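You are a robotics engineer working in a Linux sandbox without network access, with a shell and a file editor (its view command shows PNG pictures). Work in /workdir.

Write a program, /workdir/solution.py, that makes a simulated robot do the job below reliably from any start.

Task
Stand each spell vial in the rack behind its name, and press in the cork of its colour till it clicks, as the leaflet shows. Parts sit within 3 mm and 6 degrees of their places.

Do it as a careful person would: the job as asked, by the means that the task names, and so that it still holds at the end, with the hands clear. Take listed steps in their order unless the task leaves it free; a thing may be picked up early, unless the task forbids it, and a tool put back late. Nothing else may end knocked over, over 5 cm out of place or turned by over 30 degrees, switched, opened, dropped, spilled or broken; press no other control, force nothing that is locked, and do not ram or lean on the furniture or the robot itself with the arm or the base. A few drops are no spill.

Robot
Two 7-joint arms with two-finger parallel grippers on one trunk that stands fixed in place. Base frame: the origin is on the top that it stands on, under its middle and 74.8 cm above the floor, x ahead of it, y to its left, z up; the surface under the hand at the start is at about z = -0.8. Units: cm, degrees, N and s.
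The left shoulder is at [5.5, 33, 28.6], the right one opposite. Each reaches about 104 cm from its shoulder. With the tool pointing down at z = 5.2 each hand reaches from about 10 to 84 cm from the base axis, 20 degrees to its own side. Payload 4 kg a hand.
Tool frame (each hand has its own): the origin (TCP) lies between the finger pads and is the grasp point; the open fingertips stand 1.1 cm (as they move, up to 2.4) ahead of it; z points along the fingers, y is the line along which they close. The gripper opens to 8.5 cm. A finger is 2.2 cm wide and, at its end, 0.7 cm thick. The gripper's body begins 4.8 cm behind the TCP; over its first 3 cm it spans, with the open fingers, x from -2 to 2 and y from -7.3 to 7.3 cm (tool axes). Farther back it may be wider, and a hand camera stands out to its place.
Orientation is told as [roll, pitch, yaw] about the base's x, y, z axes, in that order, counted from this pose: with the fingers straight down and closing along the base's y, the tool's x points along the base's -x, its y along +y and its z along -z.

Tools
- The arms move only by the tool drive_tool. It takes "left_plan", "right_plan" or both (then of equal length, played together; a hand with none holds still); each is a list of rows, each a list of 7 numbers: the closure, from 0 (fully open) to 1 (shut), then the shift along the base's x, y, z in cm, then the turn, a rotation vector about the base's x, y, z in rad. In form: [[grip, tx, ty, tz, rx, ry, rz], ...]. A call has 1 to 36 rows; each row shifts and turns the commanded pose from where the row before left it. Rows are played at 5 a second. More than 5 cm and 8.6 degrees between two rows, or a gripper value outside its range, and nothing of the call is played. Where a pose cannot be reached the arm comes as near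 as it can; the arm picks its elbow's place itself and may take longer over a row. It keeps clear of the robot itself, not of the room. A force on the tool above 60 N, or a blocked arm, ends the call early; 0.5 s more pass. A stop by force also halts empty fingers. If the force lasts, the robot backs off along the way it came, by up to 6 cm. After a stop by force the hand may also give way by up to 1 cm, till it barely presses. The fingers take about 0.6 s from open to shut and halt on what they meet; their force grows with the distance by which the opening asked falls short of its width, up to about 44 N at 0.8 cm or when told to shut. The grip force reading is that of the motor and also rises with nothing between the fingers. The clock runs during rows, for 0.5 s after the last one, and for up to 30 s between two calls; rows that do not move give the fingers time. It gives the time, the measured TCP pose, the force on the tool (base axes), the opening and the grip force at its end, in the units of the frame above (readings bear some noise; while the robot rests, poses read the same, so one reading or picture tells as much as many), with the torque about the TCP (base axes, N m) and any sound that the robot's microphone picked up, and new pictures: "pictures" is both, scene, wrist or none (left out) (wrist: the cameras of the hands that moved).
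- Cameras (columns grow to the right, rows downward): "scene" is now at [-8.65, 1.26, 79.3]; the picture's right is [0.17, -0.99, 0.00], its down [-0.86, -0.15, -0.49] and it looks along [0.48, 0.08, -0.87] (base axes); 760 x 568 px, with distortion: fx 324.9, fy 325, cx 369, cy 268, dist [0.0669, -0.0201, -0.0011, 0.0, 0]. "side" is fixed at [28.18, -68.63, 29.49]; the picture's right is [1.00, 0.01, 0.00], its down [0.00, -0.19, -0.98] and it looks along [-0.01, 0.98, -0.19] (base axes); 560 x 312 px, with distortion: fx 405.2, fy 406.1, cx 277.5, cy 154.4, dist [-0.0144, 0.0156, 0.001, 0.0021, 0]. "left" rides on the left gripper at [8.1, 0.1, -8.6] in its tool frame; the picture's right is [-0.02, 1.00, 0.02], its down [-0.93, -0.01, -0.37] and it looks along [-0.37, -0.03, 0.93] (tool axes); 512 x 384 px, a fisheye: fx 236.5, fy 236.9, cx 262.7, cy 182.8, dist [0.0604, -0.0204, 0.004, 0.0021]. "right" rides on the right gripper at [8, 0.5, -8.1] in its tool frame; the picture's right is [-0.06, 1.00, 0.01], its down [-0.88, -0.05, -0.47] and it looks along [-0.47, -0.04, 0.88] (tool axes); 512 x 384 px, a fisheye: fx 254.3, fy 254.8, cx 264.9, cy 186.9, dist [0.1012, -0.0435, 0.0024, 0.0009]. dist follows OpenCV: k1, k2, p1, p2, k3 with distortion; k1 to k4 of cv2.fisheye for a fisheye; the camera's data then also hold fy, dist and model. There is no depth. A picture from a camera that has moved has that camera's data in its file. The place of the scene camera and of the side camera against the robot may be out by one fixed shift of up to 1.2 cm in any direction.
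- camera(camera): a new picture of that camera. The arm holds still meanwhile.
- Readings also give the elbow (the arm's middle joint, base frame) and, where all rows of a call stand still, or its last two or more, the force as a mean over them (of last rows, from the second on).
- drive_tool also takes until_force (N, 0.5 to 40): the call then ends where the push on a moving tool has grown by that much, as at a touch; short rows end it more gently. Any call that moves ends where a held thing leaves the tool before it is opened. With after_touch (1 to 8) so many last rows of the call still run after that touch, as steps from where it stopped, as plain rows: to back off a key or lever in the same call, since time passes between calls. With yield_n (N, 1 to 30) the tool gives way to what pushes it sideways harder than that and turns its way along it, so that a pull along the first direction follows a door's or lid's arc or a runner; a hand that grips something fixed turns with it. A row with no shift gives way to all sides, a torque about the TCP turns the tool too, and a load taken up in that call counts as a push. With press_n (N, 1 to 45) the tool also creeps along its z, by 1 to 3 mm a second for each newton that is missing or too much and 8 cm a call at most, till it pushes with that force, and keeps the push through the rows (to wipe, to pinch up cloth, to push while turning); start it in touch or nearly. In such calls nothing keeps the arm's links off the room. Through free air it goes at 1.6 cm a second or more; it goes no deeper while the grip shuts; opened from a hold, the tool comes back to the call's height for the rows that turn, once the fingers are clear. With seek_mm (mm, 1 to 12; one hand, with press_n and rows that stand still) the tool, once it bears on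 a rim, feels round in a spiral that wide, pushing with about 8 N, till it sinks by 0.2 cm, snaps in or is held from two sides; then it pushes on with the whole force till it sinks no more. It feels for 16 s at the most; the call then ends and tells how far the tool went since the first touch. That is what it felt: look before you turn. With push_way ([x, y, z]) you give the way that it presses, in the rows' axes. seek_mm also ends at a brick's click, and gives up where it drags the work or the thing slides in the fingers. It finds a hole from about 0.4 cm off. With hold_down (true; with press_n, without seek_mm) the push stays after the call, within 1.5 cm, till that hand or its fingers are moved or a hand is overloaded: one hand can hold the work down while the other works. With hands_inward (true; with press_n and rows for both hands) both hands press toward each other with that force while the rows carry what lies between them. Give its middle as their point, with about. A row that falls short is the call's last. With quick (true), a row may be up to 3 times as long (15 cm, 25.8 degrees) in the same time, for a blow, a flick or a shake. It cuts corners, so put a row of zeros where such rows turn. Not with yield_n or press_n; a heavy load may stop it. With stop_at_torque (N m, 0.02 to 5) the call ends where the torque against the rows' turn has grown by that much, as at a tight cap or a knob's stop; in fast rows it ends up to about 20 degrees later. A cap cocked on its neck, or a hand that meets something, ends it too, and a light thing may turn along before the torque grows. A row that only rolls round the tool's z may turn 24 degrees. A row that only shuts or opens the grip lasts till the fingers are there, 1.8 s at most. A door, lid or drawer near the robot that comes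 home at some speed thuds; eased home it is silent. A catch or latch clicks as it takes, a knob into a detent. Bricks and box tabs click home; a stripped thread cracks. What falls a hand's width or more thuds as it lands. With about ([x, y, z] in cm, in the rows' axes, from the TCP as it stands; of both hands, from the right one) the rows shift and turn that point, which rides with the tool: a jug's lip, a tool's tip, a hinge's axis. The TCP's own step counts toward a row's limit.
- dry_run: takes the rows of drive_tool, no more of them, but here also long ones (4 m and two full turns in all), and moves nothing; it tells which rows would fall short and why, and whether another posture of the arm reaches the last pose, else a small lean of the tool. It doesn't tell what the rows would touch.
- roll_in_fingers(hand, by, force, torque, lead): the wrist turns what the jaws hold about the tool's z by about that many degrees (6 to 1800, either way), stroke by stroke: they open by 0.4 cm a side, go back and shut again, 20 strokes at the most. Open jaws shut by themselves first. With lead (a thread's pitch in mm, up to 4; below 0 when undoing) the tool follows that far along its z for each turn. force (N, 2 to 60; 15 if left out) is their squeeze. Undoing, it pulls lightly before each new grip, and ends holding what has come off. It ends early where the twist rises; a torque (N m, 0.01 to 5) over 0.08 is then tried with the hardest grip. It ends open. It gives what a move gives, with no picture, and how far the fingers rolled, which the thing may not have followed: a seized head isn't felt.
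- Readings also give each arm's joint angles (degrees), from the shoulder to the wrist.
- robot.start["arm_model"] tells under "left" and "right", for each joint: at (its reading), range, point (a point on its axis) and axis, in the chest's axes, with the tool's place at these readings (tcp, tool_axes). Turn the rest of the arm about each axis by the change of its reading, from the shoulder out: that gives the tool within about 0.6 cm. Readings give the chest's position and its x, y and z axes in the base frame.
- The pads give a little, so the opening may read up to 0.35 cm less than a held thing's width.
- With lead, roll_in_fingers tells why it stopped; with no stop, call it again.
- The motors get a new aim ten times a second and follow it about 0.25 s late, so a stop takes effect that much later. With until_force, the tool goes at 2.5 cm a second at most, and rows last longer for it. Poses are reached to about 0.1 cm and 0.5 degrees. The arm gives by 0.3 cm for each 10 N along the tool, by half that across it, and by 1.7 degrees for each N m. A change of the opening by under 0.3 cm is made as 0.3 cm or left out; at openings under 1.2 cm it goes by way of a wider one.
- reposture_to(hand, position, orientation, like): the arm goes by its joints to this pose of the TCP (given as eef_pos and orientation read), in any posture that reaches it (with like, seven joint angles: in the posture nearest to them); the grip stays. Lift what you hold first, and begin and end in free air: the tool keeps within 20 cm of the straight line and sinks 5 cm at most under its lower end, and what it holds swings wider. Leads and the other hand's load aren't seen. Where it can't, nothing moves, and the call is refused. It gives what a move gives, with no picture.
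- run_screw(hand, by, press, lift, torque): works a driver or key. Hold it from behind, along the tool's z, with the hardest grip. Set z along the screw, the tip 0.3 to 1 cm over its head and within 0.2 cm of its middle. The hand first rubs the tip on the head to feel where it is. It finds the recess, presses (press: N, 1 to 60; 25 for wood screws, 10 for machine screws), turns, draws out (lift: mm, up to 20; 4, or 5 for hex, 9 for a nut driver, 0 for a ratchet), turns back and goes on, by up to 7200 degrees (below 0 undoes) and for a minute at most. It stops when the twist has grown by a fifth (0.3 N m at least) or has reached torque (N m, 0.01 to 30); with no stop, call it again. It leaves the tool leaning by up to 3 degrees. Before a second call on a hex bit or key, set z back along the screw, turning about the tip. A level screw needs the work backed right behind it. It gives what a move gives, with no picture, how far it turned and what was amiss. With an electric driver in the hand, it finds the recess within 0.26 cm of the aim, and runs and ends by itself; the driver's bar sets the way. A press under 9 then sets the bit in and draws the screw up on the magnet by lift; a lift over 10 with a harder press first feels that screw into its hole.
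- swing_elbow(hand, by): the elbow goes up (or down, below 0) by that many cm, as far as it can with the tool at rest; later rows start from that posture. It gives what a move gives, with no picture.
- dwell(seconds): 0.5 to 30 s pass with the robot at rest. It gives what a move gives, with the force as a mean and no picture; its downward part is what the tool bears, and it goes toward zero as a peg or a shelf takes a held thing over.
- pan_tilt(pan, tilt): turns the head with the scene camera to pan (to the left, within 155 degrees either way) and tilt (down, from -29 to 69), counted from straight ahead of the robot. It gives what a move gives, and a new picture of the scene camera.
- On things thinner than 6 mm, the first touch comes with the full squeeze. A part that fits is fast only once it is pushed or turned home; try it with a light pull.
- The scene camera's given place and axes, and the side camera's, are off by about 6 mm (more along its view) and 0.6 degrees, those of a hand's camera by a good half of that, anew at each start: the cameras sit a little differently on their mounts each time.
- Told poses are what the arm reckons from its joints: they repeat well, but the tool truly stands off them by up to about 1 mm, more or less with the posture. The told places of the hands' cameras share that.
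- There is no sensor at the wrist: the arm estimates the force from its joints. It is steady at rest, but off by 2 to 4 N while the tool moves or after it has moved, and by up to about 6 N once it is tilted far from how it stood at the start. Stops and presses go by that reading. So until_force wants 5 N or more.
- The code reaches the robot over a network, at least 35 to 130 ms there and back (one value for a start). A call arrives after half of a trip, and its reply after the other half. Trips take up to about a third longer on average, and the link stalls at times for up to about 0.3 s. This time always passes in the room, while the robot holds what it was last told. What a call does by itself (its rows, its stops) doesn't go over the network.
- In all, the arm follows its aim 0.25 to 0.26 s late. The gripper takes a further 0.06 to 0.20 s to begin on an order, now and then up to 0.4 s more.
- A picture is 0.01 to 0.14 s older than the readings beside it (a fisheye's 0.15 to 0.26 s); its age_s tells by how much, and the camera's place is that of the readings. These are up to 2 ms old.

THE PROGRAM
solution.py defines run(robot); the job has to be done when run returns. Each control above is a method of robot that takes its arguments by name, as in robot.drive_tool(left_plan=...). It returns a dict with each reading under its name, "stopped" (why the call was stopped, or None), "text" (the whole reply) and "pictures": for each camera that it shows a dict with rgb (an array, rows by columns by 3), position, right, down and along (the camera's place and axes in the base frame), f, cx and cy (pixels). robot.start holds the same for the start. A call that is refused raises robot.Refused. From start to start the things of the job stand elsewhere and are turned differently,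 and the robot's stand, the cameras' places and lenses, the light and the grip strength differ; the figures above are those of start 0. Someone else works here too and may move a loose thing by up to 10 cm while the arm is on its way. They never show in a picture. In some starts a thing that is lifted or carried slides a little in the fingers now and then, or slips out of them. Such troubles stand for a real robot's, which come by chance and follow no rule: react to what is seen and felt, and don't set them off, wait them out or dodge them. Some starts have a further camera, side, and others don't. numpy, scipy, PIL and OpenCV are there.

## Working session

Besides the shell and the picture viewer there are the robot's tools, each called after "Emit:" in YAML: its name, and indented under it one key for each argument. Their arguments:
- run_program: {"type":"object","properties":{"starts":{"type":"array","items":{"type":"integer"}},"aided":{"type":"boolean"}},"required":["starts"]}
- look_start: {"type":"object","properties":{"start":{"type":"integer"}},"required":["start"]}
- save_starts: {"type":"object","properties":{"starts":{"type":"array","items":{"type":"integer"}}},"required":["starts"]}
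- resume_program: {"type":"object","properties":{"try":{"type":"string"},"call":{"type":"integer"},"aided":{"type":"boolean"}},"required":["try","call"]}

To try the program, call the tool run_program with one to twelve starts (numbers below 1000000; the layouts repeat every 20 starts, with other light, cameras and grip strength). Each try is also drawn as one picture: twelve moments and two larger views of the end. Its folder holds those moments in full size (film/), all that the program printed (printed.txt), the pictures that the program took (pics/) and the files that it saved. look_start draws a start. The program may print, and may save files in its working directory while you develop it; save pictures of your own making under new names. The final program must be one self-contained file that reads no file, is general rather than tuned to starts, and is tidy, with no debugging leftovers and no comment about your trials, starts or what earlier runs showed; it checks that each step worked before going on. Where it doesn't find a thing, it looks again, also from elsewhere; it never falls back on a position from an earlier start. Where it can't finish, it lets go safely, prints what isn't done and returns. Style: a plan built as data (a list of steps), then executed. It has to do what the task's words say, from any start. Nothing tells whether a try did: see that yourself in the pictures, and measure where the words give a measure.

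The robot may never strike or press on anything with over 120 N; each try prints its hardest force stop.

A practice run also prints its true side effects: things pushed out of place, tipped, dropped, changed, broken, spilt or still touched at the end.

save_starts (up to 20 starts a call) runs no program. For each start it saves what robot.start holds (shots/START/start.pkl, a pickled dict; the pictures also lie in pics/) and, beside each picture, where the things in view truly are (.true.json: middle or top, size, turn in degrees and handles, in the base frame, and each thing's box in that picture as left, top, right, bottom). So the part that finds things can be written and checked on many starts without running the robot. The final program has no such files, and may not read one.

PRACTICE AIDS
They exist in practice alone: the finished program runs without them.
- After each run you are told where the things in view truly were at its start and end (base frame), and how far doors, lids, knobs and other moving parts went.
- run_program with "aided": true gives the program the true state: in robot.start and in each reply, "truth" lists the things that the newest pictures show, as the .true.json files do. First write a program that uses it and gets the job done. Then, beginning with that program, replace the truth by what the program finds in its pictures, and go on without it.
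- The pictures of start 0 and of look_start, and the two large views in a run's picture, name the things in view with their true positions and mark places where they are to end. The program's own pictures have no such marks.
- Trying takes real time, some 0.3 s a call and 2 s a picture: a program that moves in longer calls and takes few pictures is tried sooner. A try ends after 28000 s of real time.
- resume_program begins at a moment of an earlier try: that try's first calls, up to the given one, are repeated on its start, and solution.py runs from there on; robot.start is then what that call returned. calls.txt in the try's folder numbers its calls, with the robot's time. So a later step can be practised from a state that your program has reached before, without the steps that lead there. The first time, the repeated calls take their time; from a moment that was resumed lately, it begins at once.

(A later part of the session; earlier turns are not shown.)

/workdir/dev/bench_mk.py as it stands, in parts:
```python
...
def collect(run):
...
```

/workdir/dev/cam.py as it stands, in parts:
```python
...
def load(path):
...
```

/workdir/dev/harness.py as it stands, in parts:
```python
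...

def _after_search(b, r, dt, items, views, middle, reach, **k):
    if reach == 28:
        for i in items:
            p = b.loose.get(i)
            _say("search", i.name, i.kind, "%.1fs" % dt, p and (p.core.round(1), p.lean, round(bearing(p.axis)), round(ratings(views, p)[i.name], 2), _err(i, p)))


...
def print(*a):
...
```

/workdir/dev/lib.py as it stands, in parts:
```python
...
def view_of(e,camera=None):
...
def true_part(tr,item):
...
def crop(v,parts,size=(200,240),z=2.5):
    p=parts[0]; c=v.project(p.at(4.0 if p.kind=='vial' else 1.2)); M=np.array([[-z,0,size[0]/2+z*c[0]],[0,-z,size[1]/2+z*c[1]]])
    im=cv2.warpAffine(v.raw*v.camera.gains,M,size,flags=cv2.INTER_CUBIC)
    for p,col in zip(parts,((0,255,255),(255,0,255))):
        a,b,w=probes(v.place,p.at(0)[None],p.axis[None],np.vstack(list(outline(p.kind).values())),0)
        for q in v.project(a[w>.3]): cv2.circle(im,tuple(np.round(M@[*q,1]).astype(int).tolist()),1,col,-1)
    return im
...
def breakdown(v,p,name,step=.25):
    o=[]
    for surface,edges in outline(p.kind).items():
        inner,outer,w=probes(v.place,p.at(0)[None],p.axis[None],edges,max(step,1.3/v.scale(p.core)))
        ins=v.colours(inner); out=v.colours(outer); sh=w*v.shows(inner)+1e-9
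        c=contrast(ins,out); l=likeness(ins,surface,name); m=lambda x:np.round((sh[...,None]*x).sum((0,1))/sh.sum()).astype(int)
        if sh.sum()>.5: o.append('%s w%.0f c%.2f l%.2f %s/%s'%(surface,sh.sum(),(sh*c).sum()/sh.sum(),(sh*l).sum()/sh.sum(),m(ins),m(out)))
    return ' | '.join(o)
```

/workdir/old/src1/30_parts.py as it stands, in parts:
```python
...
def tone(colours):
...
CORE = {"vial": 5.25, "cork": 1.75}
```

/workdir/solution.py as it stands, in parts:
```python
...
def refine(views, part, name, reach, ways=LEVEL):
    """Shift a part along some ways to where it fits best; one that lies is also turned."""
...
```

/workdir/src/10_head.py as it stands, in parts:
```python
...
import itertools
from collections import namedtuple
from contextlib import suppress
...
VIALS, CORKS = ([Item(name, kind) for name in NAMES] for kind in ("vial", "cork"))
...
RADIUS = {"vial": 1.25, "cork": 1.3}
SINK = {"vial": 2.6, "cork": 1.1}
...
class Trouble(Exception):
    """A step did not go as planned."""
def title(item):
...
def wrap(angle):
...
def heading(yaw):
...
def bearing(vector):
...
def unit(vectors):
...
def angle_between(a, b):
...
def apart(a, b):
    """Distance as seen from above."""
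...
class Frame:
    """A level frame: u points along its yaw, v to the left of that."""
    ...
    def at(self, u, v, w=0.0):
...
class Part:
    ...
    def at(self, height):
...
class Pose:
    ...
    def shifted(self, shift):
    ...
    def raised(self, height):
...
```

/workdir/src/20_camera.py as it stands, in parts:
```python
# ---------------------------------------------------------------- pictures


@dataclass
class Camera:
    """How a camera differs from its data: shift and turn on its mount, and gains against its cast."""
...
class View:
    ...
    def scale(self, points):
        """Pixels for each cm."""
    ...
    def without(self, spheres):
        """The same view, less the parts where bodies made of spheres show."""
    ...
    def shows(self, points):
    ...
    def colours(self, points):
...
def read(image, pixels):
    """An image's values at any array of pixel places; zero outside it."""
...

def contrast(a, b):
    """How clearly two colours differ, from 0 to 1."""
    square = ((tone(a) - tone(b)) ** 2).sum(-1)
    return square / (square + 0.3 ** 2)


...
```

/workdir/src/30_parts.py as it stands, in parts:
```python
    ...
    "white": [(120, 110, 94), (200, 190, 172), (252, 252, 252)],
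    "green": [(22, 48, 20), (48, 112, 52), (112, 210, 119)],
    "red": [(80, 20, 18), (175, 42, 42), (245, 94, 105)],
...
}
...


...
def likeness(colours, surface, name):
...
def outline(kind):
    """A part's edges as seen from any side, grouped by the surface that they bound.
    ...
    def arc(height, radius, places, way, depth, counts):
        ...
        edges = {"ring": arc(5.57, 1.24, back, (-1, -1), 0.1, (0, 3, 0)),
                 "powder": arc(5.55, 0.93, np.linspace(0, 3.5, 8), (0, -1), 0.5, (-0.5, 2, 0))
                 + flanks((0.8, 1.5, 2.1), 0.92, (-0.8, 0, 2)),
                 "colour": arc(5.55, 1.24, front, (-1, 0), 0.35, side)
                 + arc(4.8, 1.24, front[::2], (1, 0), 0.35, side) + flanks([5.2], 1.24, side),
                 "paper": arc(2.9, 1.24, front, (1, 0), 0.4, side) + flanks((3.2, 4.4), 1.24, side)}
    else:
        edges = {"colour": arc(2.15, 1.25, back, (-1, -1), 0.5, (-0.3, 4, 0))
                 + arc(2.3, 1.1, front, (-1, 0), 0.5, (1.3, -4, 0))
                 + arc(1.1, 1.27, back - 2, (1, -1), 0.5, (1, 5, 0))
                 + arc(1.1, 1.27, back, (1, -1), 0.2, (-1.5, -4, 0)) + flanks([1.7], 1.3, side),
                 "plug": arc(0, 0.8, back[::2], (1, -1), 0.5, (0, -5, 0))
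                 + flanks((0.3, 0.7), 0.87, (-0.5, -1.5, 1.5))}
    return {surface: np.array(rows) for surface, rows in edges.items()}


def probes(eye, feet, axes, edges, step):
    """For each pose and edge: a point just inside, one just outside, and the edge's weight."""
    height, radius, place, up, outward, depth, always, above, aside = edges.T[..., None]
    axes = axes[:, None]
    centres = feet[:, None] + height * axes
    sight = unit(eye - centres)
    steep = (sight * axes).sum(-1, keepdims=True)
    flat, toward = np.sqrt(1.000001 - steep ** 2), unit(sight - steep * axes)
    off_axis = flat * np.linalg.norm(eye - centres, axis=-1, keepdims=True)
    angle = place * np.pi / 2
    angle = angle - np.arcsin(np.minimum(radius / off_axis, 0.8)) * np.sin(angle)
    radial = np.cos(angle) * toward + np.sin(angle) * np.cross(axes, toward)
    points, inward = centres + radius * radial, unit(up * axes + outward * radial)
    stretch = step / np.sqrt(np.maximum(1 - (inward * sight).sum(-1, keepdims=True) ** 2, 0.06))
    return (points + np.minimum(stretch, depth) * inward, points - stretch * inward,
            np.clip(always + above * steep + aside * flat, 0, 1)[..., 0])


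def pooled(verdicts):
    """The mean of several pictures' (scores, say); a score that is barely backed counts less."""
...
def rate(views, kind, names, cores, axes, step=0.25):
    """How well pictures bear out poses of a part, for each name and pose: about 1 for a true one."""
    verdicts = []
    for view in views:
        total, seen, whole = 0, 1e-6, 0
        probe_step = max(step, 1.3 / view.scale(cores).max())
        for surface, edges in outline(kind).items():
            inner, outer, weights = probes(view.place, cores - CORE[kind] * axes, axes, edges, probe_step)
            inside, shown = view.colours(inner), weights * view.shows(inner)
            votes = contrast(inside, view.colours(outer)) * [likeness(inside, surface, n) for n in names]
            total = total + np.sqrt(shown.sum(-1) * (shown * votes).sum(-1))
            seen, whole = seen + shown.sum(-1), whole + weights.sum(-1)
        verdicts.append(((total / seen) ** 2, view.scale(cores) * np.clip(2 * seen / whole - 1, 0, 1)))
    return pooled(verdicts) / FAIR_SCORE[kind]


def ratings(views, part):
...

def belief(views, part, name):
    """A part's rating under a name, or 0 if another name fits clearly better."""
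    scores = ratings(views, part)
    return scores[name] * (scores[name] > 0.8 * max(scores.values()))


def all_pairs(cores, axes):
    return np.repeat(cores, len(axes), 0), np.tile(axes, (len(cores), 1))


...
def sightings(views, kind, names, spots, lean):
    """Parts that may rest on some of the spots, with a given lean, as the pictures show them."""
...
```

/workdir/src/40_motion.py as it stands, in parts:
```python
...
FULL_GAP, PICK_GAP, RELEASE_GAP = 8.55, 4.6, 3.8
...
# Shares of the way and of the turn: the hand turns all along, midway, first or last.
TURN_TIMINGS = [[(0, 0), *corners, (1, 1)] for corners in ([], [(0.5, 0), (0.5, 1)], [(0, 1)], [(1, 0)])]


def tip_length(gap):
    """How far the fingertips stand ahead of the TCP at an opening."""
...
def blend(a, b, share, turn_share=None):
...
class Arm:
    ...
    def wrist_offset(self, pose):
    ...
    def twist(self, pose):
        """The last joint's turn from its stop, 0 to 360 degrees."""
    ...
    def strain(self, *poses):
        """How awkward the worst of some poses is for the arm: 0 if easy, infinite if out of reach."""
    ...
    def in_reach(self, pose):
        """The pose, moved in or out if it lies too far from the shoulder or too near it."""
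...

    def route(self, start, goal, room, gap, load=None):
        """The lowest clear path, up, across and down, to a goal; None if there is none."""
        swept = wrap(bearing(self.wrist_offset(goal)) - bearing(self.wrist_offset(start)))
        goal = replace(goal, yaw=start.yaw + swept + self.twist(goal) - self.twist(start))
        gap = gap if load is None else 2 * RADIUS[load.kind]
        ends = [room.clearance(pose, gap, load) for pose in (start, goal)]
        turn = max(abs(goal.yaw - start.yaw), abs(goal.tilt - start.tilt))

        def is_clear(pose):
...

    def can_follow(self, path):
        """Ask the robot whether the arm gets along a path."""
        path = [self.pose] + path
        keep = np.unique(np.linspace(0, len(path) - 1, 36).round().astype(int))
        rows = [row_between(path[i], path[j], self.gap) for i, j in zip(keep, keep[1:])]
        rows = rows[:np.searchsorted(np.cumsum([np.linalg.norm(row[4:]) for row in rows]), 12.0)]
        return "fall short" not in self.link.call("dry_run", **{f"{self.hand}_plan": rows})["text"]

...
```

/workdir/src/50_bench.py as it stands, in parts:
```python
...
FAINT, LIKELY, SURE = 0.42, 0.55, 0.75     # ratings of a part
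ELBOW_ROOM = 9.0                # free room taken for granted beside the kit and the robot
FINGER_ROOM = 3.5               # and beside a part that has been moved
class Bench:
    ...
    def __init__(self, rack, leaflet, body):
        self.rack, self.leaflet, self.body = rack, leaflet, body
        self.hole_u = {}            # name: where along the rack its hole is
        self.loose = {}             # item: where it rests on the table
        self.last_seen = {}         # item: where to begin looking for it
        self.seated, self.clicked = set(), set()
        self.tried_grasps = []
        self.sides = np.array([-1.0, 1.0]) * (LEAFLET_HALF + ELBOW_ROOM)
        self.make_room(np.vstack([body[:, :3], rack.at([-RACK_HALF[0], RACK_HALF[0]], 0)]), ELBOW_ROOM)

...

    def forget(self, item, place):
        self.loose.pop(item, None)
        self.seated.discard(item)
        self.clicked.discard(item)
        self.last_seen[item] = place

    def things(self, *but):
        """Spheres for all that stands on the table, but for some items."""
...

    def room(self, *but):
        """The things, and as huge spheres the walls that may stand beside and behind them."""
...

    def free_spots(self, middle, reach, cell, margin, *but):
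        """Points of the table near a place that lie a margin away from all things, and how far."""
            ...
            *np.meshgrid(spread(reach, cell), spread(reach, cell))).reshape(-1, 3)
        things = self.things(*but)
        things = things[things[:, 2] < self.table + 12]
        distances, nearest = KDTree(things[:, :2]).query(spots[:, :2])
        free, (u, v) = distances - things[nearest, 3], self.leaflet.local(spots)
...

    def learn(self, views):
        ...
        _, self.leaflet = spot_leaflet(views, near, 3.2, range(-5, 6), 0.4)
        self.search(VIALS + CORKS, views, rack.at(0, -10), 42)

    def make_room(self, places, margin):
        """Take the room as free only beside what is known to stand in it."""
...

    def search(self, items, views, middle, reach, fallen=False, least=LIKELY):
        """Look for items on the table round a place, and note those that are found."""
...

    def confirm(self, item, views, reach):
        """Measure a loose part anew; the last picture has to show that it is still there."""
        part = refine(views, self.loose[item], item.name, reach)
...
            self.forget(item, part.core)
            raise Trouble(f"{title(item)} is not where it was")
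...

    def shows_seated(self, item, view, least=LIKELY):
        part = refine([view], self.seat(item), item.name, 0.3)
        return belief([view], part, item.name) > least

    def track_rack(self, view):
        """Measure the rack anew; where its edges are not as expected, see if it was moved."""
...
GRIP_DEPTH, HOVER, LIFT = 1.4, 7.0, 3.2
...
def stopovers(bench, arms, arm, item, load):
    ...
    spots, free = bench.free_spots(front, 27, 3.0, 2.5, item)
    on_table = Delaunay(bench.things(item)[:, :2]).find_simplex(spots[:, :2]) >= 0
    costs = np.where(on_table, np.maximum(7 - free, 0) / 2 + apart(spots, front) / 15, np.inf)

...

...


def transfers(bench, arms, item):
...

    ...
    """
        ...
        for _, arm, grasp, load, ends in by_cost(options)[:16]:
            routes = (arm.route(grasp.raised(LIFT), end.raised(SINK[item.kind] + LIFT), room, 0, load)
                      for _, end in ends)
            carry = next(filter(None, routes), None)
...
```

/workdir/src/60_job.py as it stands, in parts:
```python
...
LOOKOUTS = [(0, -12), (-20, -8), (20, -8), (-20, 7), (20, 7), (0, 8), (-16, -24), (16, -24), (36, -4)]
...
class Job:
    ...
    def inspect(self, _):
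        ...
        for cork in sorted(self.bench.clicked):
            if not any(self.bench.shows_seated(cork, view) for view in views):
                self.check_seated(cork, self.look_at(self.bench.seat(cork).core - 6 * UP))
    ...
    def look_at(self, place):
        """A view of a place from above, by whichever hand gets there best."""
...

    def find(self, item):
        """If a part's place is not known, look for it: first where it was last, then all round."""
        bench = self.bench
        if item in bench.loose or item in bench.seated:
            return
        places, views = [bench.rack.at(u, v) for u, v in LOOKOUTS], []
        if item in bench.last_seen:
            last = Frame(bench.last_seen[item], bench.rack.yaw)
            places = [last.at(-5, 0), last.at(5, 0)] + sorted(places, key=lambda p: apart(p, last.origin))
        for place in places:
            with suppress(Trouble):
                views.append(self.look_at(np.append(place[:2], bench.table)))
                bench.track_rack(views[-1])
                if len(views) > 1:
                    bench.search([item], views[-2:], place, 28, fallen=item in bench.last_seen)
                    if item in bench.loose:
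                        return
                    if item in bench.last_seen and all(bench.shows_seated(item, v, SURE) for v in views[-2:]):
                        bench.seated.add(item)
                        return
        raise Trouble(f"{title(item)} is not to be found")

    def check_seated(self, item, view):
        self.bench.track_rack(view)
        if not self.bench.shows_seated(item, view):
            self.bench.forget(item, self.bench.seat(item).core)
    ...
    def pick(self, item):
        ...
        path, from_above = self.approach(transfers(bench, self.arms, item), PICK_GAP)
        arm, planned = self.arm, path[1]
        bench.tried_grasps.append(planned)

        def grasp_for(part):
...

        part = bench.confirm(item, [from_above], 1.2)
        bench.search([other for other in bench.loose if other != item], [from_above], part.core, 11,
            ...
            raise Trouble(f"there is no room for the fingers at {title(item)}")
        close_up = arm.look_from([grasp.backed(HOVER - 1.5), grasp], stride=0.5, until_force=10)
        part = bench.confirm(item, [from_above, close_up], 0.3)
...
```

View /workdir/pics/m.png

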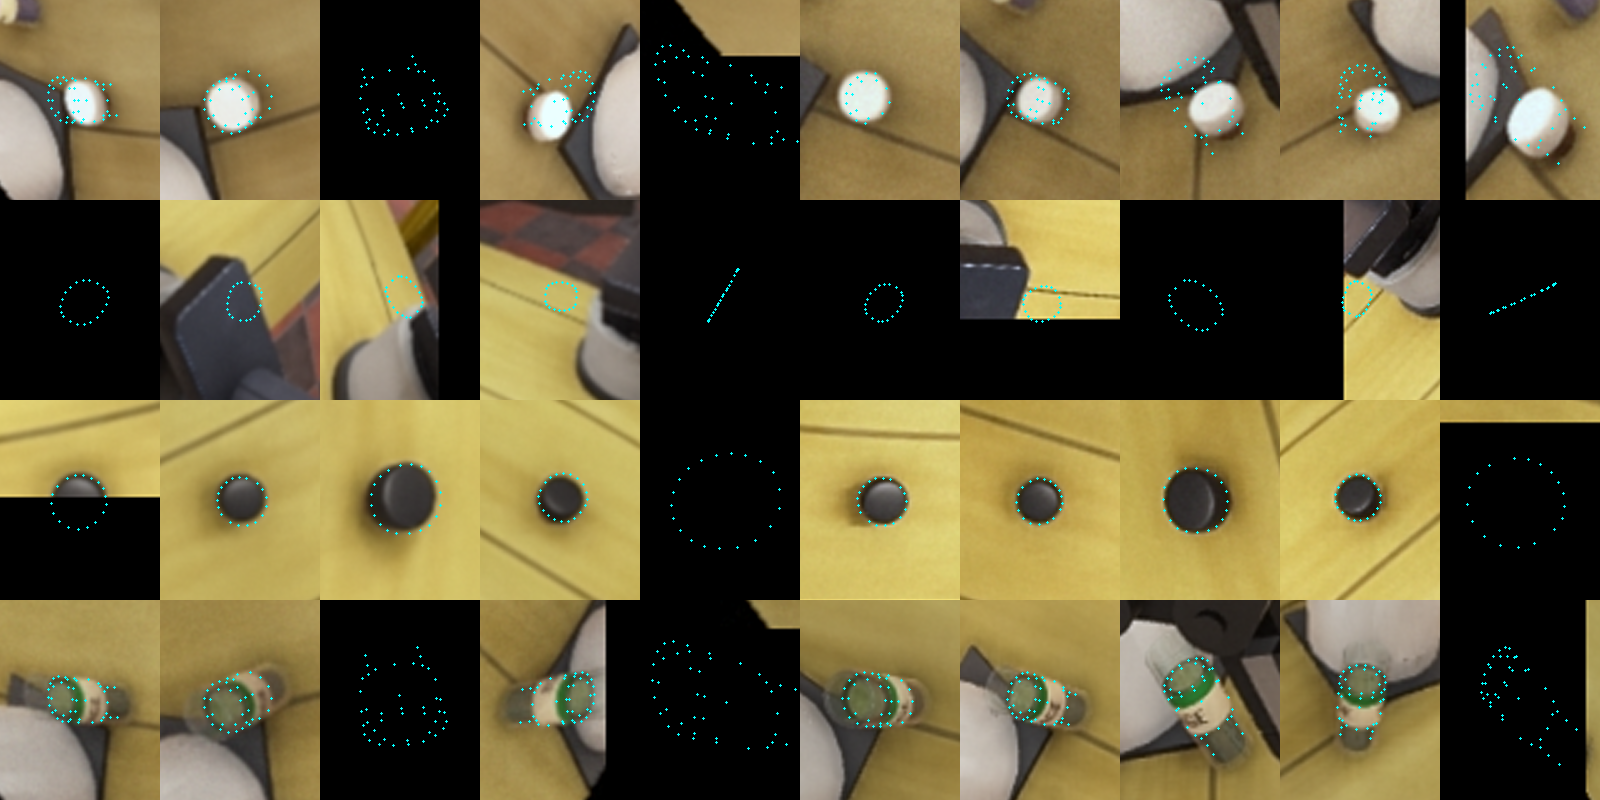

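```bash
cd /workdir/dev && cp -r ../src ../old/src2 && python3 - <<'EOF'
p='/workdir/src/30_parts.py'; s=open(p).read()
s=s.replace('''    """For each pose and edge: a point just inside, one just outside, and the edge's weight."""''','''    """For each pose and edge: its weight, and points inside, outside, deeper in and along it."""''')
s=s.replace('''    points, inward = centres + radius * radial, unit(up * axes + outward * radial)
    stretch = step / np.sqrt(np.maximum(1 - (inward * sight).sum(-1, keepdims=True) ** 2, 0.06))
    return (points + np.minimum(stretch, depth) * inward, points - stretch * inward,
            np.clip(always + above * steep + aside * flat, 0, 1)[..., 0])
''','''    along = unit(np.where(is_flank, axes, np.cross(axes, radial)))
    inward = unit(np.cross(along, sight))
    inward *= np.sign((inward * (up * axes + outward * radial)).sum(-1, keepdims=True))
    along = np.cross(sight, inward)
    shifts = [np.minimum(step, depth) * inward, -step * inward, depth * inward, step * along, -step * along]
    weights = np.clip(always + above * steep + aside * flat, 0, 1)[..., 0]
    return weights, centres + radius * radial + np.array(shifts)
''')
open('/tmp/30_new.py','w').write(s)
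EOF
cat > patch1.py <<'EOF'
K,SC,DEEP,SQ=[float(x) for x in os.environ['P'].split()]
def probes5(eye, feet, axes, edges, step):
    height, radius, place, up, outward, depth, always, above, aside = edges.T[..., None]
    axes = axes[:, None]
    centres = feet[:, None] + height * axes
    sight = unit(eye - centres)
    steep = (sight * axes).sum(-1, keepdims=True)
    flat, toward = np.sqrt(1.000001 - steep ** 2), unit(sight - steep * axes)
    off_axis = flat * np.linalg.norm(eye - centres, axis=-1, keepdims=True)
    angle = place * np.pi / 2
    angle = angle - np.arcsin(np.minimum(radius / off_axis, 0.8)) * np.sin(angle)
    radial = np.cos(angle) * toward + np.sin(angle) * np.cross(axes, toward)
    points, inward = centres + radius * radial, unit(up * axes + outward * radial)
    stretch = step / np.sqrt(np.maximum(1 - (inward * sight).sum(-1, keepdims=True) ** 2, 0.06))
    along=np.where((np.abs(place)==1)&(up==0)&(aside>0),axes,np.cross(axes,radial))
    along=step*unit(along-(along*sight).sum(-1,keepdims=True)*sight)
    return np.clip(always + above * steep + aside * flat, 0, 1)[..., 0], points+np.array([np.minimum(stretch, depth) * inward,-stretch*inward,np.minimum(DEEP*stretch,1.3*depth)*inward,along,-along])
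def gap2(a,b):
    return ((np.sqrt(a+10)-np.sqrt(b+10))**2).sum(-1)/4.3**2 if SQ else ((tone(a)-tone(b))**2).sum(-1)
def rate(views, kind, names, cores, axes, step=0.25):
    verdicts = []
    for view in views:
        total, seen, whole = 0, 1e-6, 0
        probe_step = max(step, 1.3 / view.scale(cores).max())
        for surface, edges in outline(kind).items():
            weights, points = probes5(view.place, cores - CORE[kind] * axes, axes, edges, probe_step)
            inside,outside,deep,a,b=view.colours(points); shown=weights*view.shows(points[0])
            g=gap2(inside,outside)
            votes = g/(g+K*gap2(a,b)+SC**2) * [np.maximum(likeness(inside, surface, n),likeness(deep,surface,n)) for n in names]
            total = total + np.sqrt(shown.sum(-1) * (shown * votes).sum(-1))
            seen, whole = seen + shown.sum(-1), whole + weights.sum(-1)
        verdicts.append(((total / seen) ** 2, view.scale(cores) * np.clip(2 * seen / whole - 1, 0, 1)))
    return pooled(verdicts) / FAIR_SCORE[kind]
FAIR_SCORE.update(vial=.55,cork=.78)
EOF
export PATCH="$(cat patch1.py)"
P="3 .17 2 0" python3 b1.py '008*' '009*' > /tmp/a.txt & P="8 .12 2 0" python3 b1.py '008*' '009*' > /tmp/b.txt; wait; cat /tmp/a.txt; echo; cat /tmp/b.txt
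```

```text
  odd _start11 75 around rose cork 0.51 f0.00 err 0.03
  odd _start12 49 around salt cork 0.55 f0.00 err 0.01
  odd _start12 63 around sage cork 0.37 f0.00 err 0.03
  weak 8_start3 sage vial [0.52 0.  ]
  odd 8_start6 25 around rose vial 0.54 f0.00 err 0.07
  odd 8_start7 49 around salt cork 0.49 f0.00 err 0.07
  odd 8_start9 53 done salt cork 0.55 f0.00 err 0.05
  weak 9_start0 marigold cork [0.38 0.42]
  odd 9_start0 117 hover marigold cork 0.44 f0.15 err 0.61
vial survey       sal 77-89 f39| ash 74-91 f65| sag 52-81 f24| ros 75-86 f24| lav 83-93 f32| mar 78-89 f40|
vial hover   0.16 sal 63-94 f39| ash 89-100 f39| sag 59-82 f28| ros 67-79 f21| lav 77-88 f10| mar 71-82 f22|
vial around  0.15 sal 78-94 f26| ash 68-83 f25| sag 61-70 f21| ros 53-82 f19| lav 66-82 f0| mar 61-74 f19|
vial done    0.11 sal 67-87 f0| ash 83-96 f0| sag 58-77 f0| ros 57-79 f0| lav 57-77 f0| mar 80-90 f0|
cork survey       sal 88-98 f41| ash 83-110 f49| sag 72-82 f1| ros 77-92 f5| lav 83-88 f2| mar 37-70 f41|
cork hover   0.18 sal 61-82 f0| ash 91-106 f25| sag 76-91 f0| ros 68-81 f0| lav 74-93 f0| mar 43-93 f14|
cork around  0.17 sal 49-66 f0| ash 62-86 f19| sag 37-70 f0| ros 50-67 f6| lav 59-79 f0| mar 64-82 f15|
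cork done    0.13 sal 54-75 f0| ash 68-94 f0| sag 73-80 f0| ros 68-83 f0| lav 66-87 f0| mar 76-87 f0|

  odd _start11 17 done salt vial 0.95 f0.00 err 0.44
  odd _start11 37 around lavender vial 0.55 f0.00 err 0.04
  odd _start11 49 around salt cork 0.54 f0.00 err 0.06
  odd _start11 75 around rose cork 0.39 f0.00 err 0.05
  odd _start11 79 done rose cork 0.54 f0.00 err 0.12
  odd _start11 82 around lavender cork 0.53 f0.00 err 0.05
  weak _start12 ash vial [0.79 0.71]
  weak _start12 marigold cork [0.54 0.  ]
  odd _start12 30 hover rose vial 0.54 f0.00 err 0.07
  odd _start12 43 around marigold vial 0.50 f0.15 err 0.07
  odd _start12 49 around salt cork 0.44 f0.00 err 0.02
  odd _start12 63 around sage cork 0.31 f0.00 err 0.04
  odd _start12 70 around rose cork 0.53 f0.00 err 0.02
  weak 8_start2 marigold cork [0.5  0.32]
  odd 8_start2 25 around sage vial 0.54 f0.21 err 0.14
  odd 8_start2 53 done salt cork 0.52 f0.00 err 0.14
  odd 8_start2 56 around ash cork 0.53 f0.19 err 0.10
  weak 8_start3 sage vial [0.45 0.  ]
  weak 8_start5 marigold cork [0.55 0.04]
  odd 8_start5 13 around ash vial 0.53 f0.13 err 0.13
  odd 8_start5 19 around sage vial 0.49 f0.00 err 0.14
  odd 8_start5 23 done sage vial 0.47 f0.00 err 0.04
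  odd 8_start5 29 done rose vial 0.53 f0.00 err 0.11
  odd 8_start5 35 done lavender vial 0.45 f0.00 err 0.05
  odd 8_start6 25 around rose vial 0.43 f0.00 err 0.08
  odd 8_start6 36 hover marigold vial 0.36 f0.00 err 0.58
  odd 8_start6 37 around marigold vial 0.52 f0.00 err 0.03
  odd 8_start7 37 around lavender vial 0.53 f0.00 err 0.08
  odd 8_start7 48 hover salt cork 0.47 f0.00 err 0.08
  odd 8_start7 49 around salt cork 0.34 f0.00 err 0.06
  odd 8_start7 82 around lavender cork 0.55 f0.00 err 0.18
  odd 8_start9 49 around salt cork 0.51 f0.00 err 0.07
  odd 8_start9 53 done salt cork 0.50 f0.00 err 0.05
  odd 8_start9 70 around rose cork 0.54 f0.00 err 0.09
  odd 8_start9 77 around lavender cork 0.43 f0.00 err 0.09
  weak 9_start0 sage vial [0.53 0.  ]
  weak 9_start0 marigold cork [0.   0.38]
  odd 9_start0 35 done sage vial 0.48 f0.00 err 0.10
  odd 9_start0 40 done rose vial 0.47 f0.00 err 0.14
  odd 9_start0 47 around marigold vial 0.53 f0.10 err 0.02
  odd 9_start0 52 around salt cork 0.53 f0.00 err 0.13
  odd 9_start0 95 hover marigold cork 0.45 f0.00 err 0.07
  odd 9_start0 117 hover marigold cork 0.43 f0.16 err 0.72
  odd 9_start0 118 around marigold cork 0.52 f0.11 err 0.05
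  odd 9_start4 30 hover sage vial 0.52 f0.00 err 0.11
  odd 9_start4 45 hover marigold vial 0.54 f0.09 err 0.19
  odd 9_start4 51 around salt cork 0.50 f0.00 err 0.23
  odd 9_start4 72 around rose cork 0.46 f0.02 err 0.09
vial survey       sal 63-78 f18| ash 64-78 f70| sag 44-71 f21| ros 65-76 f14| lav 70-81 f22| mar 64-78 f38|
vial hover   0.17 sal 56-81 f24| ash 76-87 f35| sag 51-70 f21| ros 54-64 f14| lav 63-75 f8| mar 36-67 f35|
vial around  0.15 sal 64-78 f22| ash 52-66 f23| sag 49-59 f20| ros 43-68 f20| lav 53-68 f0| mar 50-61 f15|
vial done    0.14 sal 66-78 f0| ash 71-83 f0| sag 46-61 f0| ros 46-64 f0| lav 45-64 f0| mar 66-75 f0|
cork survey       sal 79-89 f37| ash 74-102 f46| sag 63-73 f1| ros 66-83 f5| lav 72-76 f2| mar 50-58 f38|
cork hover   0.18 sal 46-66 f0| ash 85-99 f21| sag 63-77 f0| ros 55-67 f0| lav 58-79 f0| mar 43-82 f15|
cork around  0.17 sal 33-50 f0| ash 53-73 f18| sag 31-56 f0| ros 39-53 f4| lav 43-60 f0| mar 52-70 f10|
cork done    0.14 sal 49-60 f0| ash 62-80 f0| sag 60-64 f0| ros 54-64 f0| lav 56-75 f0| mar 64-77 f0|
```

```bash
cd /workdir/dev && python3 - <<'EOF'
p='/workdir/src/30_parts.py'; s=open(p).read()
s=s.replace('''    """For each pose and edge: a point just inside, one just outside, and the edge's weight."""''','''    """For each pose and edge: points just inside, deeper in and just outside, and the edge's weight."""''')
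s=s.replace('''    return (points + np.minimum(stretch, depth) * inward, points - stretch * inward,
            np.clip(always + above * steep + aside * flat, 0, 1)[..., 0])
''','''    depths = np.array([np.minimum(stretch, depth), np.minimum(2 * stretch, 1.3 * depth), -stretch])
    return points + depths * inward, np.clip(always + above * steep + aside * flat, 0, 1)[..., 0]
''')
s=s.replace('''            inner, outer, weights = probes(view.place, cores - CORE[kind] * axes, axes, edges, probe_step)
            inside, shown = view.colours(inner), weights * view.shows(inner)
            votes = contrast(inside, view.colours(outer)) * [likeness(inside, surface, n) for n in names]
''','''            points, weights = probes(view.place, cores - CORE[kind] * axes, axes, edges, probe_step)
            colours, shown = view.colours(points), weights * view.shows(points[0])
            inside, deeper, outside = np.stack([likeness(colours, surface, name) for name in names], 1)
            plain_step = PLAIN_STEP * (1 - CAMOUFLAGE * outside)
            votes = contrast(colours[0], colours[2], plain_step) * np.maximum(inside, deeper)
''')
s=s.replace('''FAIR_SCORE = {"vial": 0.53, "cork": 0.72}   # what a part in plain sight scores before scaling
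''','''FAIR_SCORE = {"vial": 0.62, "cork": 0.8}    # what a part in plain sight scores before scaling
CAMOUFLAGE = 0.6        # how much fainter an edge may be where the ground has the surface's colour
''')
open(p,'w').write(s)
p='/workdir/src/20_camera.py'; s=open(p).read()
s=s.replace('''def contrast(a, b):''','''def contrast(a, b, plain_step=PLAIN_STEP):''').replace("square / (square + 0.3 ** 2)","square / (square + plain_step ** 2)")
s=s.replace('''# ---------------------------------------------------------------- pictures

''','''# ---------------------------------------------------------------- pictures

PLAIN_STEP = 0.3        # a step in tone that is plain to see

''')
open(p,'w').write(s)
s=open('lib.py').read()
s=s.replace("a,b,w=probes(","(a,_,b),w=probes(").replace("inner,outer,w=probes(","(inner,_,outer),w=probes("); open('lib.py','w').write(s)
EOF
unset PATCH
python3 b1.py '008*' '009*' > /tmp/a.txt & PATCH='
o=outline("cork"); o["colour"]=np.vstack([o["colour"],[(2.2,1.22,p,1,-1,.5,.7,0,0) for p in np.linspace(-.6,.6,4)]]); FAIR_SCORE["cork"]=.76
' python3 b1.py '008*' '009*' > /tmp/b.txt; wait; cat /tmp/a.txt; echo; grep cork /tmp/b.txt
```

```text
  weak _start12 ash vial [1.05 0.9 ]
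  odd _start12 63 around sage cork 0.46 f0.00 err 0.03
  odd 8_start5 12 hover ash vial 1.19 f0.50 err 0.10
  odd 8_start6 12 hover ash vial 1.08 f0.53 err 0.09
  odd 8_start6 13 around ash vial 0.92 f0.47 err 0.10
  odd 8_start7 12 hover salt vial 1.28 f0.65 err 0.05
  weak 9_start0 marigold cork [0.62 0.57]
  odd 9_start0 57 hover ash cork 0.94 f0.52 err 0.17
  odd 9_start0 58 around ash cork 1.07 f0.46 err 0.17
vial survey       sal 83-95 f54| ash 87-106 f89| sag 57-89 f37| ros 78-89 f39| lav 87-94 f38| mar 91-100 f40|
vial hover   0.16 sal 72-103 f64| ash 98-112 f53| sag 75-84 f31| ros 76-88 f36| lav 82-93 f21| mar 79-91 f39|
vial around  0.16 sal 89-110 f36| ash 91-102 f47| sag 70-90 f26| ros 69-100 f26| lav 77-98 f0| mar 81-98 f34|
vial done    0.11 sal 88-105 f0| ash 103-115 f0| sag 77-86 f0| ros 79-92 f0| lav 78-84 f0| mar 87-100 f0|
cork survey       sal 96-103 f65| ash 89-113 f67| sag 81-88 f2| ros 82-94 f3| lav 89-97 f5| mar 61-84 f56|
cork hover   0.16 sal 87-97 f2| ash 93-107 f51| sag 86-96 f0| ros 76-93 f6| lav 85-95 f0| mar 65-99 f19|
cork around  0.18 sal 76-94 f0| ash 78-102 f46| sag 45-93 f0| ros 72-88 f7| lav 80-90 f0| mar 88-100 f23|
cork done    0.14 sal 82-100 f0| ash 74-102 f0| sag 84-90 f0| ros 80-96 f0| lav 92-94 f0| mar 85-96 f0|

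  odd _start12 63 around sage cork 0.43 f0.00 err 0.02
  weak 9_start0 marigold cork [0.67 0.58]
  odd 9_start0 57 hover ash cork 0.99 f0.52 err 0.17
cork survey       sal 99-106 f66| ash 95-118 f68| sag 85-93 f4| ros 85-99 f3| lav 93-101 f5| mar 67-89 f58|
cork hover   0.16 sal 92-102 f0| ash 98-112 f52| sag 89-101 f0| ros 80-97 f0| lav 89-99 f0| mar 72-105 f22|
cork around  0.17 sal 82-100 f0| ash 86-104 f43| sag 42-96 f0| ros 79-93 f7| lav 84-93 f0| mar 91-106 f27|
cork done    0.15 sal 86-102 f0| ash 78-105 f0| sag 87-95 f0| ros 81-100 f0| lav 92-97 f0| mar 90-101 f0|
```

```bash
cd /workdir/dev && python3 - <<'EOF'
p='/workdir/src/30_parts.py'; s=open(p).read()
s=s.replace('''                 + arc(2.3, 1.1, front, (-1, 0), 0.5, (1.3, -4, 0))
''','''                 + arc(2.3, 1.1, front, (-1, 0), 0.5, (1.3, -4, 0))
                 + arc(2.2, 1.22, front, (1, -1), 0.5, (0, 0.7, 0))
''').replace('"cork": 0.8}    #','"cork": 0.76}   #').replace('"green": [(22, 48, 20)','"green": [(12, 36, 12)')
open(p,'w').write(s)

p='/workdir/src/40_motion.py'; s=open(p).read()
old=s[s.index("    def route("):s.index("    def can_follow")]
s=s.replace(old,'''    def crossing(self, a, b, timing, bulge, step):
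        """Poses from one to another in steps of about a length, on a way that bulges to one side."""
        sideways = bulge * heading(bearing(b.pos - a.pos) + 90)
        lengths = apart(a.pos, b.pos) + abs(bulge), max(abs(b.yaw - a.yaw), abs(b.tilt - a.tilt)) / 2.2
        yield self.in_reach(a)
        for c, d in zip(np.array(timing), timing[1:]):
            for share, turn_share in np.linspace(c, d, int(max((d - c) * lengths) / step) + 2)[1:]:
                detour = min(1, 5 * share, 5 - 5 * share) * sideways
                yield self.in_reach(blend(a, b, share, turn_share).shifted(detour))

    def route(self, start, goal, room, gap, load=None, margins=(WIDE_BERTH, NARROW_BERTH)):
        """The lowest clear path, up, across and down, to a goal; None if there is none.

        A narrow way is taken in shorter steps, and so more slowly.
        """
        swept = wrap(bearing(self.wrist_offset(goal)) - bearing(self.wrist_offset(start)))
        goal = replace(goal, yaw=start.yaw + swept + self.twist(goal) - self.twist(start))
        clearance = functools.partial(room.clearance, gap=2 * RADIUS[load.kind] if load else gap, load=load)
        ends, levels = [clearance(start), clearance(goal)], []
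        for lift in (0, 1.5, 3, 5, 7, 10, 14, 19, 25):
            pair = [p.raised(max(start.pos[2], goal.pos[2]) + lift - p.pos[2]) for p in (start, goal)]
            if min(map(clearance, pair)) < min(0.3, *ends) - 0.2:
                break
            levels.append(pair)
        for margin, bulge, (a, b), timing in itertools.product(margins, BULGES, levels, TURN_TIMINGS):
            path = []
            for pose in self.crossing(a, b, timing, bulge, 1.55 * margin):
                near_ends = [end - 0.5 + apart(pose.pos, p.pos) / 3 for end, p in zip(ends, (start, goal))]
                if self.strain(pose) == np.inf or clearance(pose) < min(margin, *near_ends):
                    break
                path.append(pose)
            else:
                return path + [goal]
        return None

''')
s=s.replace('''[(0, 1)], [(1, 0)])]
''','''[(0, 1)], [(1, 0)])]
BULGES = (0, 4, -4, 9, -9)
WIDE_BERTH, NARROW_BERTH = 2.2, 0.7
''')
open(p,'w').write(s)

p='/workdir/src/50_bench.py'; s=open(p).read()
old=s[s.index("    def search("):s.index("    def confirm(")]
s=s.replace(old,'''    def search(self, items, views, middle, reach, least):
        """Look for items on the table round a place, and note those that are found.

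        What has been seen before may since have fallen over.
        """
        spots, _ = self.free_spots(middle, reach, 0.45, 0.8, *items)
        views, finds = [view.without(self.things(*items)) for view in views], []
        for kind, leans in (("vial", (0, 90)), ("cork", (0, 90, 180))):
            for lean in leans:
                sought = [i for i in items if i.kind == kind and (lean == 0 or i in self.last_seen)]
                for part in sightings(views, kind, [i.name for i in sought], spots, lean) if sought else []:
                    rated = beliefs(views, part)
                    finds += [(rated[item.name] * self.trust(item, part), item, part) for item in sought]
        found = {}
        for score, item, part in sorted(finds, key=lambda find: -find[0]):
            if score > least and item not in found and all(apart(part.core, p.core) > 2.4
                                                           for p in found.values()):
                self.make_room(part.core, FINGER_ROOM if item in self.last_seen else ELBOW_ROOM)
                found[item], self.last_seen[item] = part, part.core
        self.loose.update(found)

    def trust(self, item, part):
        """A sighting counts less if the part would have tipped, or if it was wrong there before."""
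        lean = self.loose[item].lean if item in self.loose else 0
        letdowns = sum(apart(place, part.core) < 1.5 for place in self.letdowns[item])
        return 0.9 ** ((part.lean != lean) + letdowns)

    def refresh(self, item, view):
        """See from above a part whether it has tipped, and whether any near it have been moved."""
        place = self.loose[item].core
        self.search([item], [view], place, 2, SURE)
        unseen = [other for other, part in self.loose.items()
                  if apart(part.core, place) < 20 and beliefs([view], part)[other.name] < FAINT]
        self.search([other for other in unseen if other != item], [view], place, 9, SURE)

''')
s=s.replace("self.search(VIALS + CORKS, views, rack.at(0, -10), 42)","self.search(VIALS + CORKS, views, rack.at(0, -10), 42, SURE)")
s=s.replace('''        if belief(views[-1:], part, item.name) < FAINT:
''','''        if beliefs(views[-1:], part)[item.name] < FAINT:
''').replace("belief([view], part, item.name) > least","beliefs([view], part)[item.name] > least")
s=s.replace('''        self.last_seen[item] = place
''','''        self.last_seen[item] = place
        self.letdowns[item].append(place)
''').replace('''        self.seated, self.clicked = set(), set()
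''','''        self.letdowns = defaultdict(list)       # item: places where it turned out not to be
        self.seated, self.clicked = set(), set()
''')
s=s.replace('''    on_table = Delaunay(bench.things(item)[:, :2]).find_simplex(spots[:, :2]) >= 0
''','''    on_table = Delaunay(bench.footings(item)[:, :2]).find_simplex(spots[:, :2]) >= 0
''').replace('''        things = self.things(*but)
        things = things[things[:, 2] < self.table + 12]
''','''        things = self.footings(*but)
''').replace('''    def room(self, *but):''','''    def footings(self, *but):
        """The things' spheres that are near the table's top."""
        things = self.things(*but)
        return things[things[:, 2] < self.table + 12]

    def room(self, *but):''')
s=s.replace('''            routes = (arm.route(grasp.raised(LIFT), end.raised(SINK[item.kind] + LIFT), room, 0, load)
                      for _, end in ends)''','''            routes = (arm.route(grasp.raised(LIFT), end.raised(SINK[item.kind] + LIFT), room, 0, load,
                                margins=[2 * NARROW_BERTH]) for _, end in ends)''')
open(p,'w').write(s)

p='/workdir/src/30_parts.py'; s=open(p).read()
old=s[s.index("def belief("):s.index("def all_pairs")]
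s=s.replace(old,'''def beliefs(views, part):
    """A part's ratings, with 0 for the names that another one clearly beats."""
    scores = ratings(views, part)
    return {name: score * (score > 0.8 * max(scores.values())) for name, score in scores.items()}


''')
open(p,'w').write(s)
p='/workdir/src/10_head.py'; s=open(p).read()
s=s.replace("import namedtuple","import defaultdict, namedtuple"); open(p,'w').write(s)

p='/workdir/src/60_job.py'; s=open(p).read()
old=s[s.index("    def find("):s.index("    def check_seated")]
s=s.replace(old,'''    def find(self, item):
        """If a part's place is not known, look for it: first where it was last, then all round."""
        bench, views = self.bench, []
        places = [bench.rack.at(u, v) for u, v in LOOKOUTS]
        if item in bench.last_seen:
            last = Frame(bench.last_seen[item], bench.rack.yaw)
            places = [last.at(-5, 0), last.at(5, 0)] + sorted(places, key=lambda p: apart(p, last.origin))
        for place in places:
            if bench.knows(item):
                return
            with suppress(Trouble):
                views.append(self.look_at(np.append(place[:2], bench.table)))
                bench.track_rack(views[-1])
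                if len(views) > 1:
                    bench.trace(item, views, place, 22, SURE)
        if views and not bench.knows(item):
            bench.trace(item, views, bench.rack.at(0, -10), 45, LIKELY)
        if not bench.knows(item):
            raise Trouble(f"{title(item)} is not to be found")

''')
old=s[s.index("        part = bench.confirm(item, [from_above], 1.2)"):s.index("        close_up =")]
s=s.replace(old,'''        bench.refresh(item, from_above)
        part = bench.confirm(item, [from_above], 1.2)
        grasp = grasp_for(part)
        if angle_between(part.axis, expected.axis) > 30:
            raise Trouble(f"{title(item)} does not lie as it did")
        if bench.room(item).clearance(grasp, PICK_GAP) < 0.1:
            raise Trouble(f"there is no room for the fingers at {title(item)}")
''').replace("        arm, planned = self.arm, path[1]\n","        arm, planned, expected = self.arm, path[1], bench.loose[item]\n")
s=s.replace("self.bench.shows_seated(cork, view) for view in views","self.bench.shows_seated(cork, view, LIKELY) for view in views")
s=s.replace("if not self.bench.shows_seated(item, view):","if not self.bench.shows_seated(item, view, FAINT):")
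open(p,'w').write(s)
p='/workdir/src/50_bench.py'; s=open(p).read()
s=s.replace("def shows_seated(self, item, view, least=LIKELY)","def shows_seated(self, item, view, least)")
s=s.replace('''    def forget(self''','''    def knows(self, item):
        return item in self.loose or item in self.seated

    def forget(self''')
s=s.replace('''    def refresh(self''','''    def trace(self, item, views, middle, reach, least):
        """Seek a lost part on the table, and in its seat if it was lost near there."""
        self.search([other for other in VIALS + CORKS if not self.knows(other)], views, middle, reach, least)
        seat = self.seat(item)
        if not self.knows(item) and item in self.last_seen and apart(self.last_seen[item], seat.core) < 4:
            witnesses = [view for view in views[:2] if view.shows(seat.core)]
            if witnesses and all(self.shows_seated(item, view, least) for view in witnesses):
                self.seated.add(item)

    def refresh(self''')
open(p,'w').write(s)
for p in('harness.py','lib.py'):
    s=open(p).read(); s+='\n\ndef belief(views, part, name):\n    return beliefs(views, part)[name]\n'
    s=s.replace("items, views, middle, reach, **k):\n    if reach == 28:","items, views, middle, reach, least):\n    if reach in (22, 45):"); open(p,'w').write(s)
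EOF
cat > b3.py <<'EOF'
# does refresh disturb a correct state?
from bench_mk import *
n=0
for run in sum((sorted(glob.glob('../runs/'+a)) for a in sys.argv[1:]),[]):
    b,tr,V,H=collect(run); b.search(VIALS+CORKS,V,b.rack.at(0,-10),42,SURE); print(run[-8:],'missing',[i for i in VIALS+CORKS if i not in b.loose])
    for t,it,T,e,c in H:
        if t=='done': b.loose.pop(it,None); b.seated.add(it)
        if t!='hover': continue
        v=view_of(e,c); T.core[2]=b.table+CORE[it.kind]; b.loose[it]=T; b.last_seen[it]=T.core; was=dict(b.loose); t0=time.time(); b.refresh(it,v); n+=1
        for o,p in b.loose.items():
            if p.lean or apart(p.core,was[o].core)>.4: print('  CHANGED',e['n'],it,o,was[o].core.round(1),p.core.round(1),p.lean,ratings([v],p)[o.name],ratings([v],was[o])[o.name]); b.loose[o]=was[o]
print(n,time.time()-t0)
EOF
python3 b3.py '008*' '009*' > /tmp/a.txt 2>&1 &  python3 p1.py 0 1 2 3 4 5 6 7 8 9 10 11 12 13 14 15 16 17 18 19; wait; cat /tmp/a.txt
```

```text
0 T1.2 r-15 r+0 r+0 r+0 l+0 l+0 r+0 l+15 l+0 l+0 l+15 l+15
1 T1.2 r+0 r+0 r+0 l+0 l+0 l+0 r+0 r+0 r+0 r+0 r+0 r+0
2 T1.1 r-15 r+0 r+0 l+0 r+0 r+0 r+15 r+0 l+0 l+0 l+0 l+15
3 T1.0 r-25 r+0 r-25 l+0 r-15 r+0 r+0 r+0 r+0 r+0 r+0 l+0
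4 T1.1 r-25 l+0 l-42> r+0 l+0 r+0 r+0 r+0 r+0 r+15 r+0 r+15 r+0
5 T1.0 r+0 l+0 l+0 l+0 l+0 l+0 l+25 r+0 l+15 r+0 r+0 r+15
6 T1.1 r+0 l-25 l+0 l-25 l+0 l+0 l+0 r+0 r+15 r+0 r+15 l+0
7 T1.1 r+0 r+0 l+0 l+0 l+15 l+0 l+0 r+0 r+0 r+0 l+0 l+15
8 T1.0 r-25 l+0 r+0 l+0 l+0 l+0 l+0 r+0 r+15 r+0 r+0 r+15
9 T0.9 r-15 r+0 l+0 l+0 l+0 l+0 l+15 r+0 r+0 r+0 l+0 l+0
10 T1.0 r-15 r+0 r+15 r+0 l+0 l+0 l+15 r+0 r+0 r+0 l+15 l+15
11 T0.9 l+15 l+0 l+15 l+0 l+0 l+0 r+0 r+0 r+0 r+0 l+0 l+0
12 T3.6 r+0 r+15 r+25 r+0 r-25 r+0 r+0 r-25 r+25 r+0 r+15 r+0
13 T1.1 r+0 r+0 r+15 l+0 l+0 l+0 l+0 l+0 l+0 r+0 r+15 r+0
14 T1.0 r-15 r+0 r+15 l+0 l+0 l+0 r+0 r+0 r+0 r+0 r+0 r+0
15 T1.1 r+0 l-15 l+0 l+0 l+0 l-15 l+0 r+0 l+0 l+0 l+15 l+0
16 T1.0 r+0 r+0 r+0 l+0 l+0 l+0 l+0 r+0 r+0 r+0 r+0 r+0
17 T1.0 r+0 r+0 r+0 l+0 l+0 l+0 l+0 r+0 r+0 r+0 r+15 r+0
18 T0.9 r+0 r+0 r+15 l+0 l+0 l+0 l+0 r+0 l+0 r+0 r+0 r+0
19 T1.0 r+0 r+0 r+0 l+0 l+15 l+0 l+0 r+0 r+0 r+0 r+0 r+0
8_start1 missing []
_start11 missing []
_start12 missing []
8_start2 missing [Item(name='salt', kind='vial')]
8_start3 missing [Item(name='sage', kind='vial')]
8_start4 missing []
8_start5 missing []
8_start6 missing []
8_start7 missing []
8_start9 missing []
9_start0 missing [Item(name='sage', kind='vial'), Item(name='marigold', kind='cork')]
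9_start4 missing []
103 0.17887234687805176
```

```bash
cd /workdir/dev && python3 - <<'EOF'
p='/workdir/src/50_bench.py'; s=open(p).read()
s=s.replace("rack.at(0, -10), 42, SURE)","rack.at(0, -10), 42, LIKELY)")
s=s.replace('''                self.make_room(part.core, FINGER_ROOM if item in self.last_seen else ELBOW_ROOM)
''','''                as_laid_out = item not in self.last_seen and score > SURE
                self.make_room(part.core, ELBOW_ROOM if as_laid_out else FINGER_ROOM)
''')
open(p,'w').write(s)
EOF
python3 - <<'EOF'
from bench_mk import *
b,tr,V,H=collect('../runs/008_start2'); T=true_part(tr,VIALS[0]); W=[v.without(b.things()) for v in V]
print(T.core,{k:round(x,2) for k,x in ratings(W,refine(W,T,'salt',.3)).items()})
b.search(VIALS+CORKS,V,b.rack.at(0,-10),42,LIKELY); print(b.loose.get(VIALS[0]))
EOF
cd ..; cat src/[1-6]*.py dev/harness.py > solution.py
```

```text
[ 9.3        20.2         4.48333333] {'salt': np.float64(1.02), 'ash': np.float64(0.87), 'sage': np.float64(0.57), 'rose': np.float64(0.47), 'lavender': np.float64(0.48), 'marigold': np.float64(0.41)}
None
```

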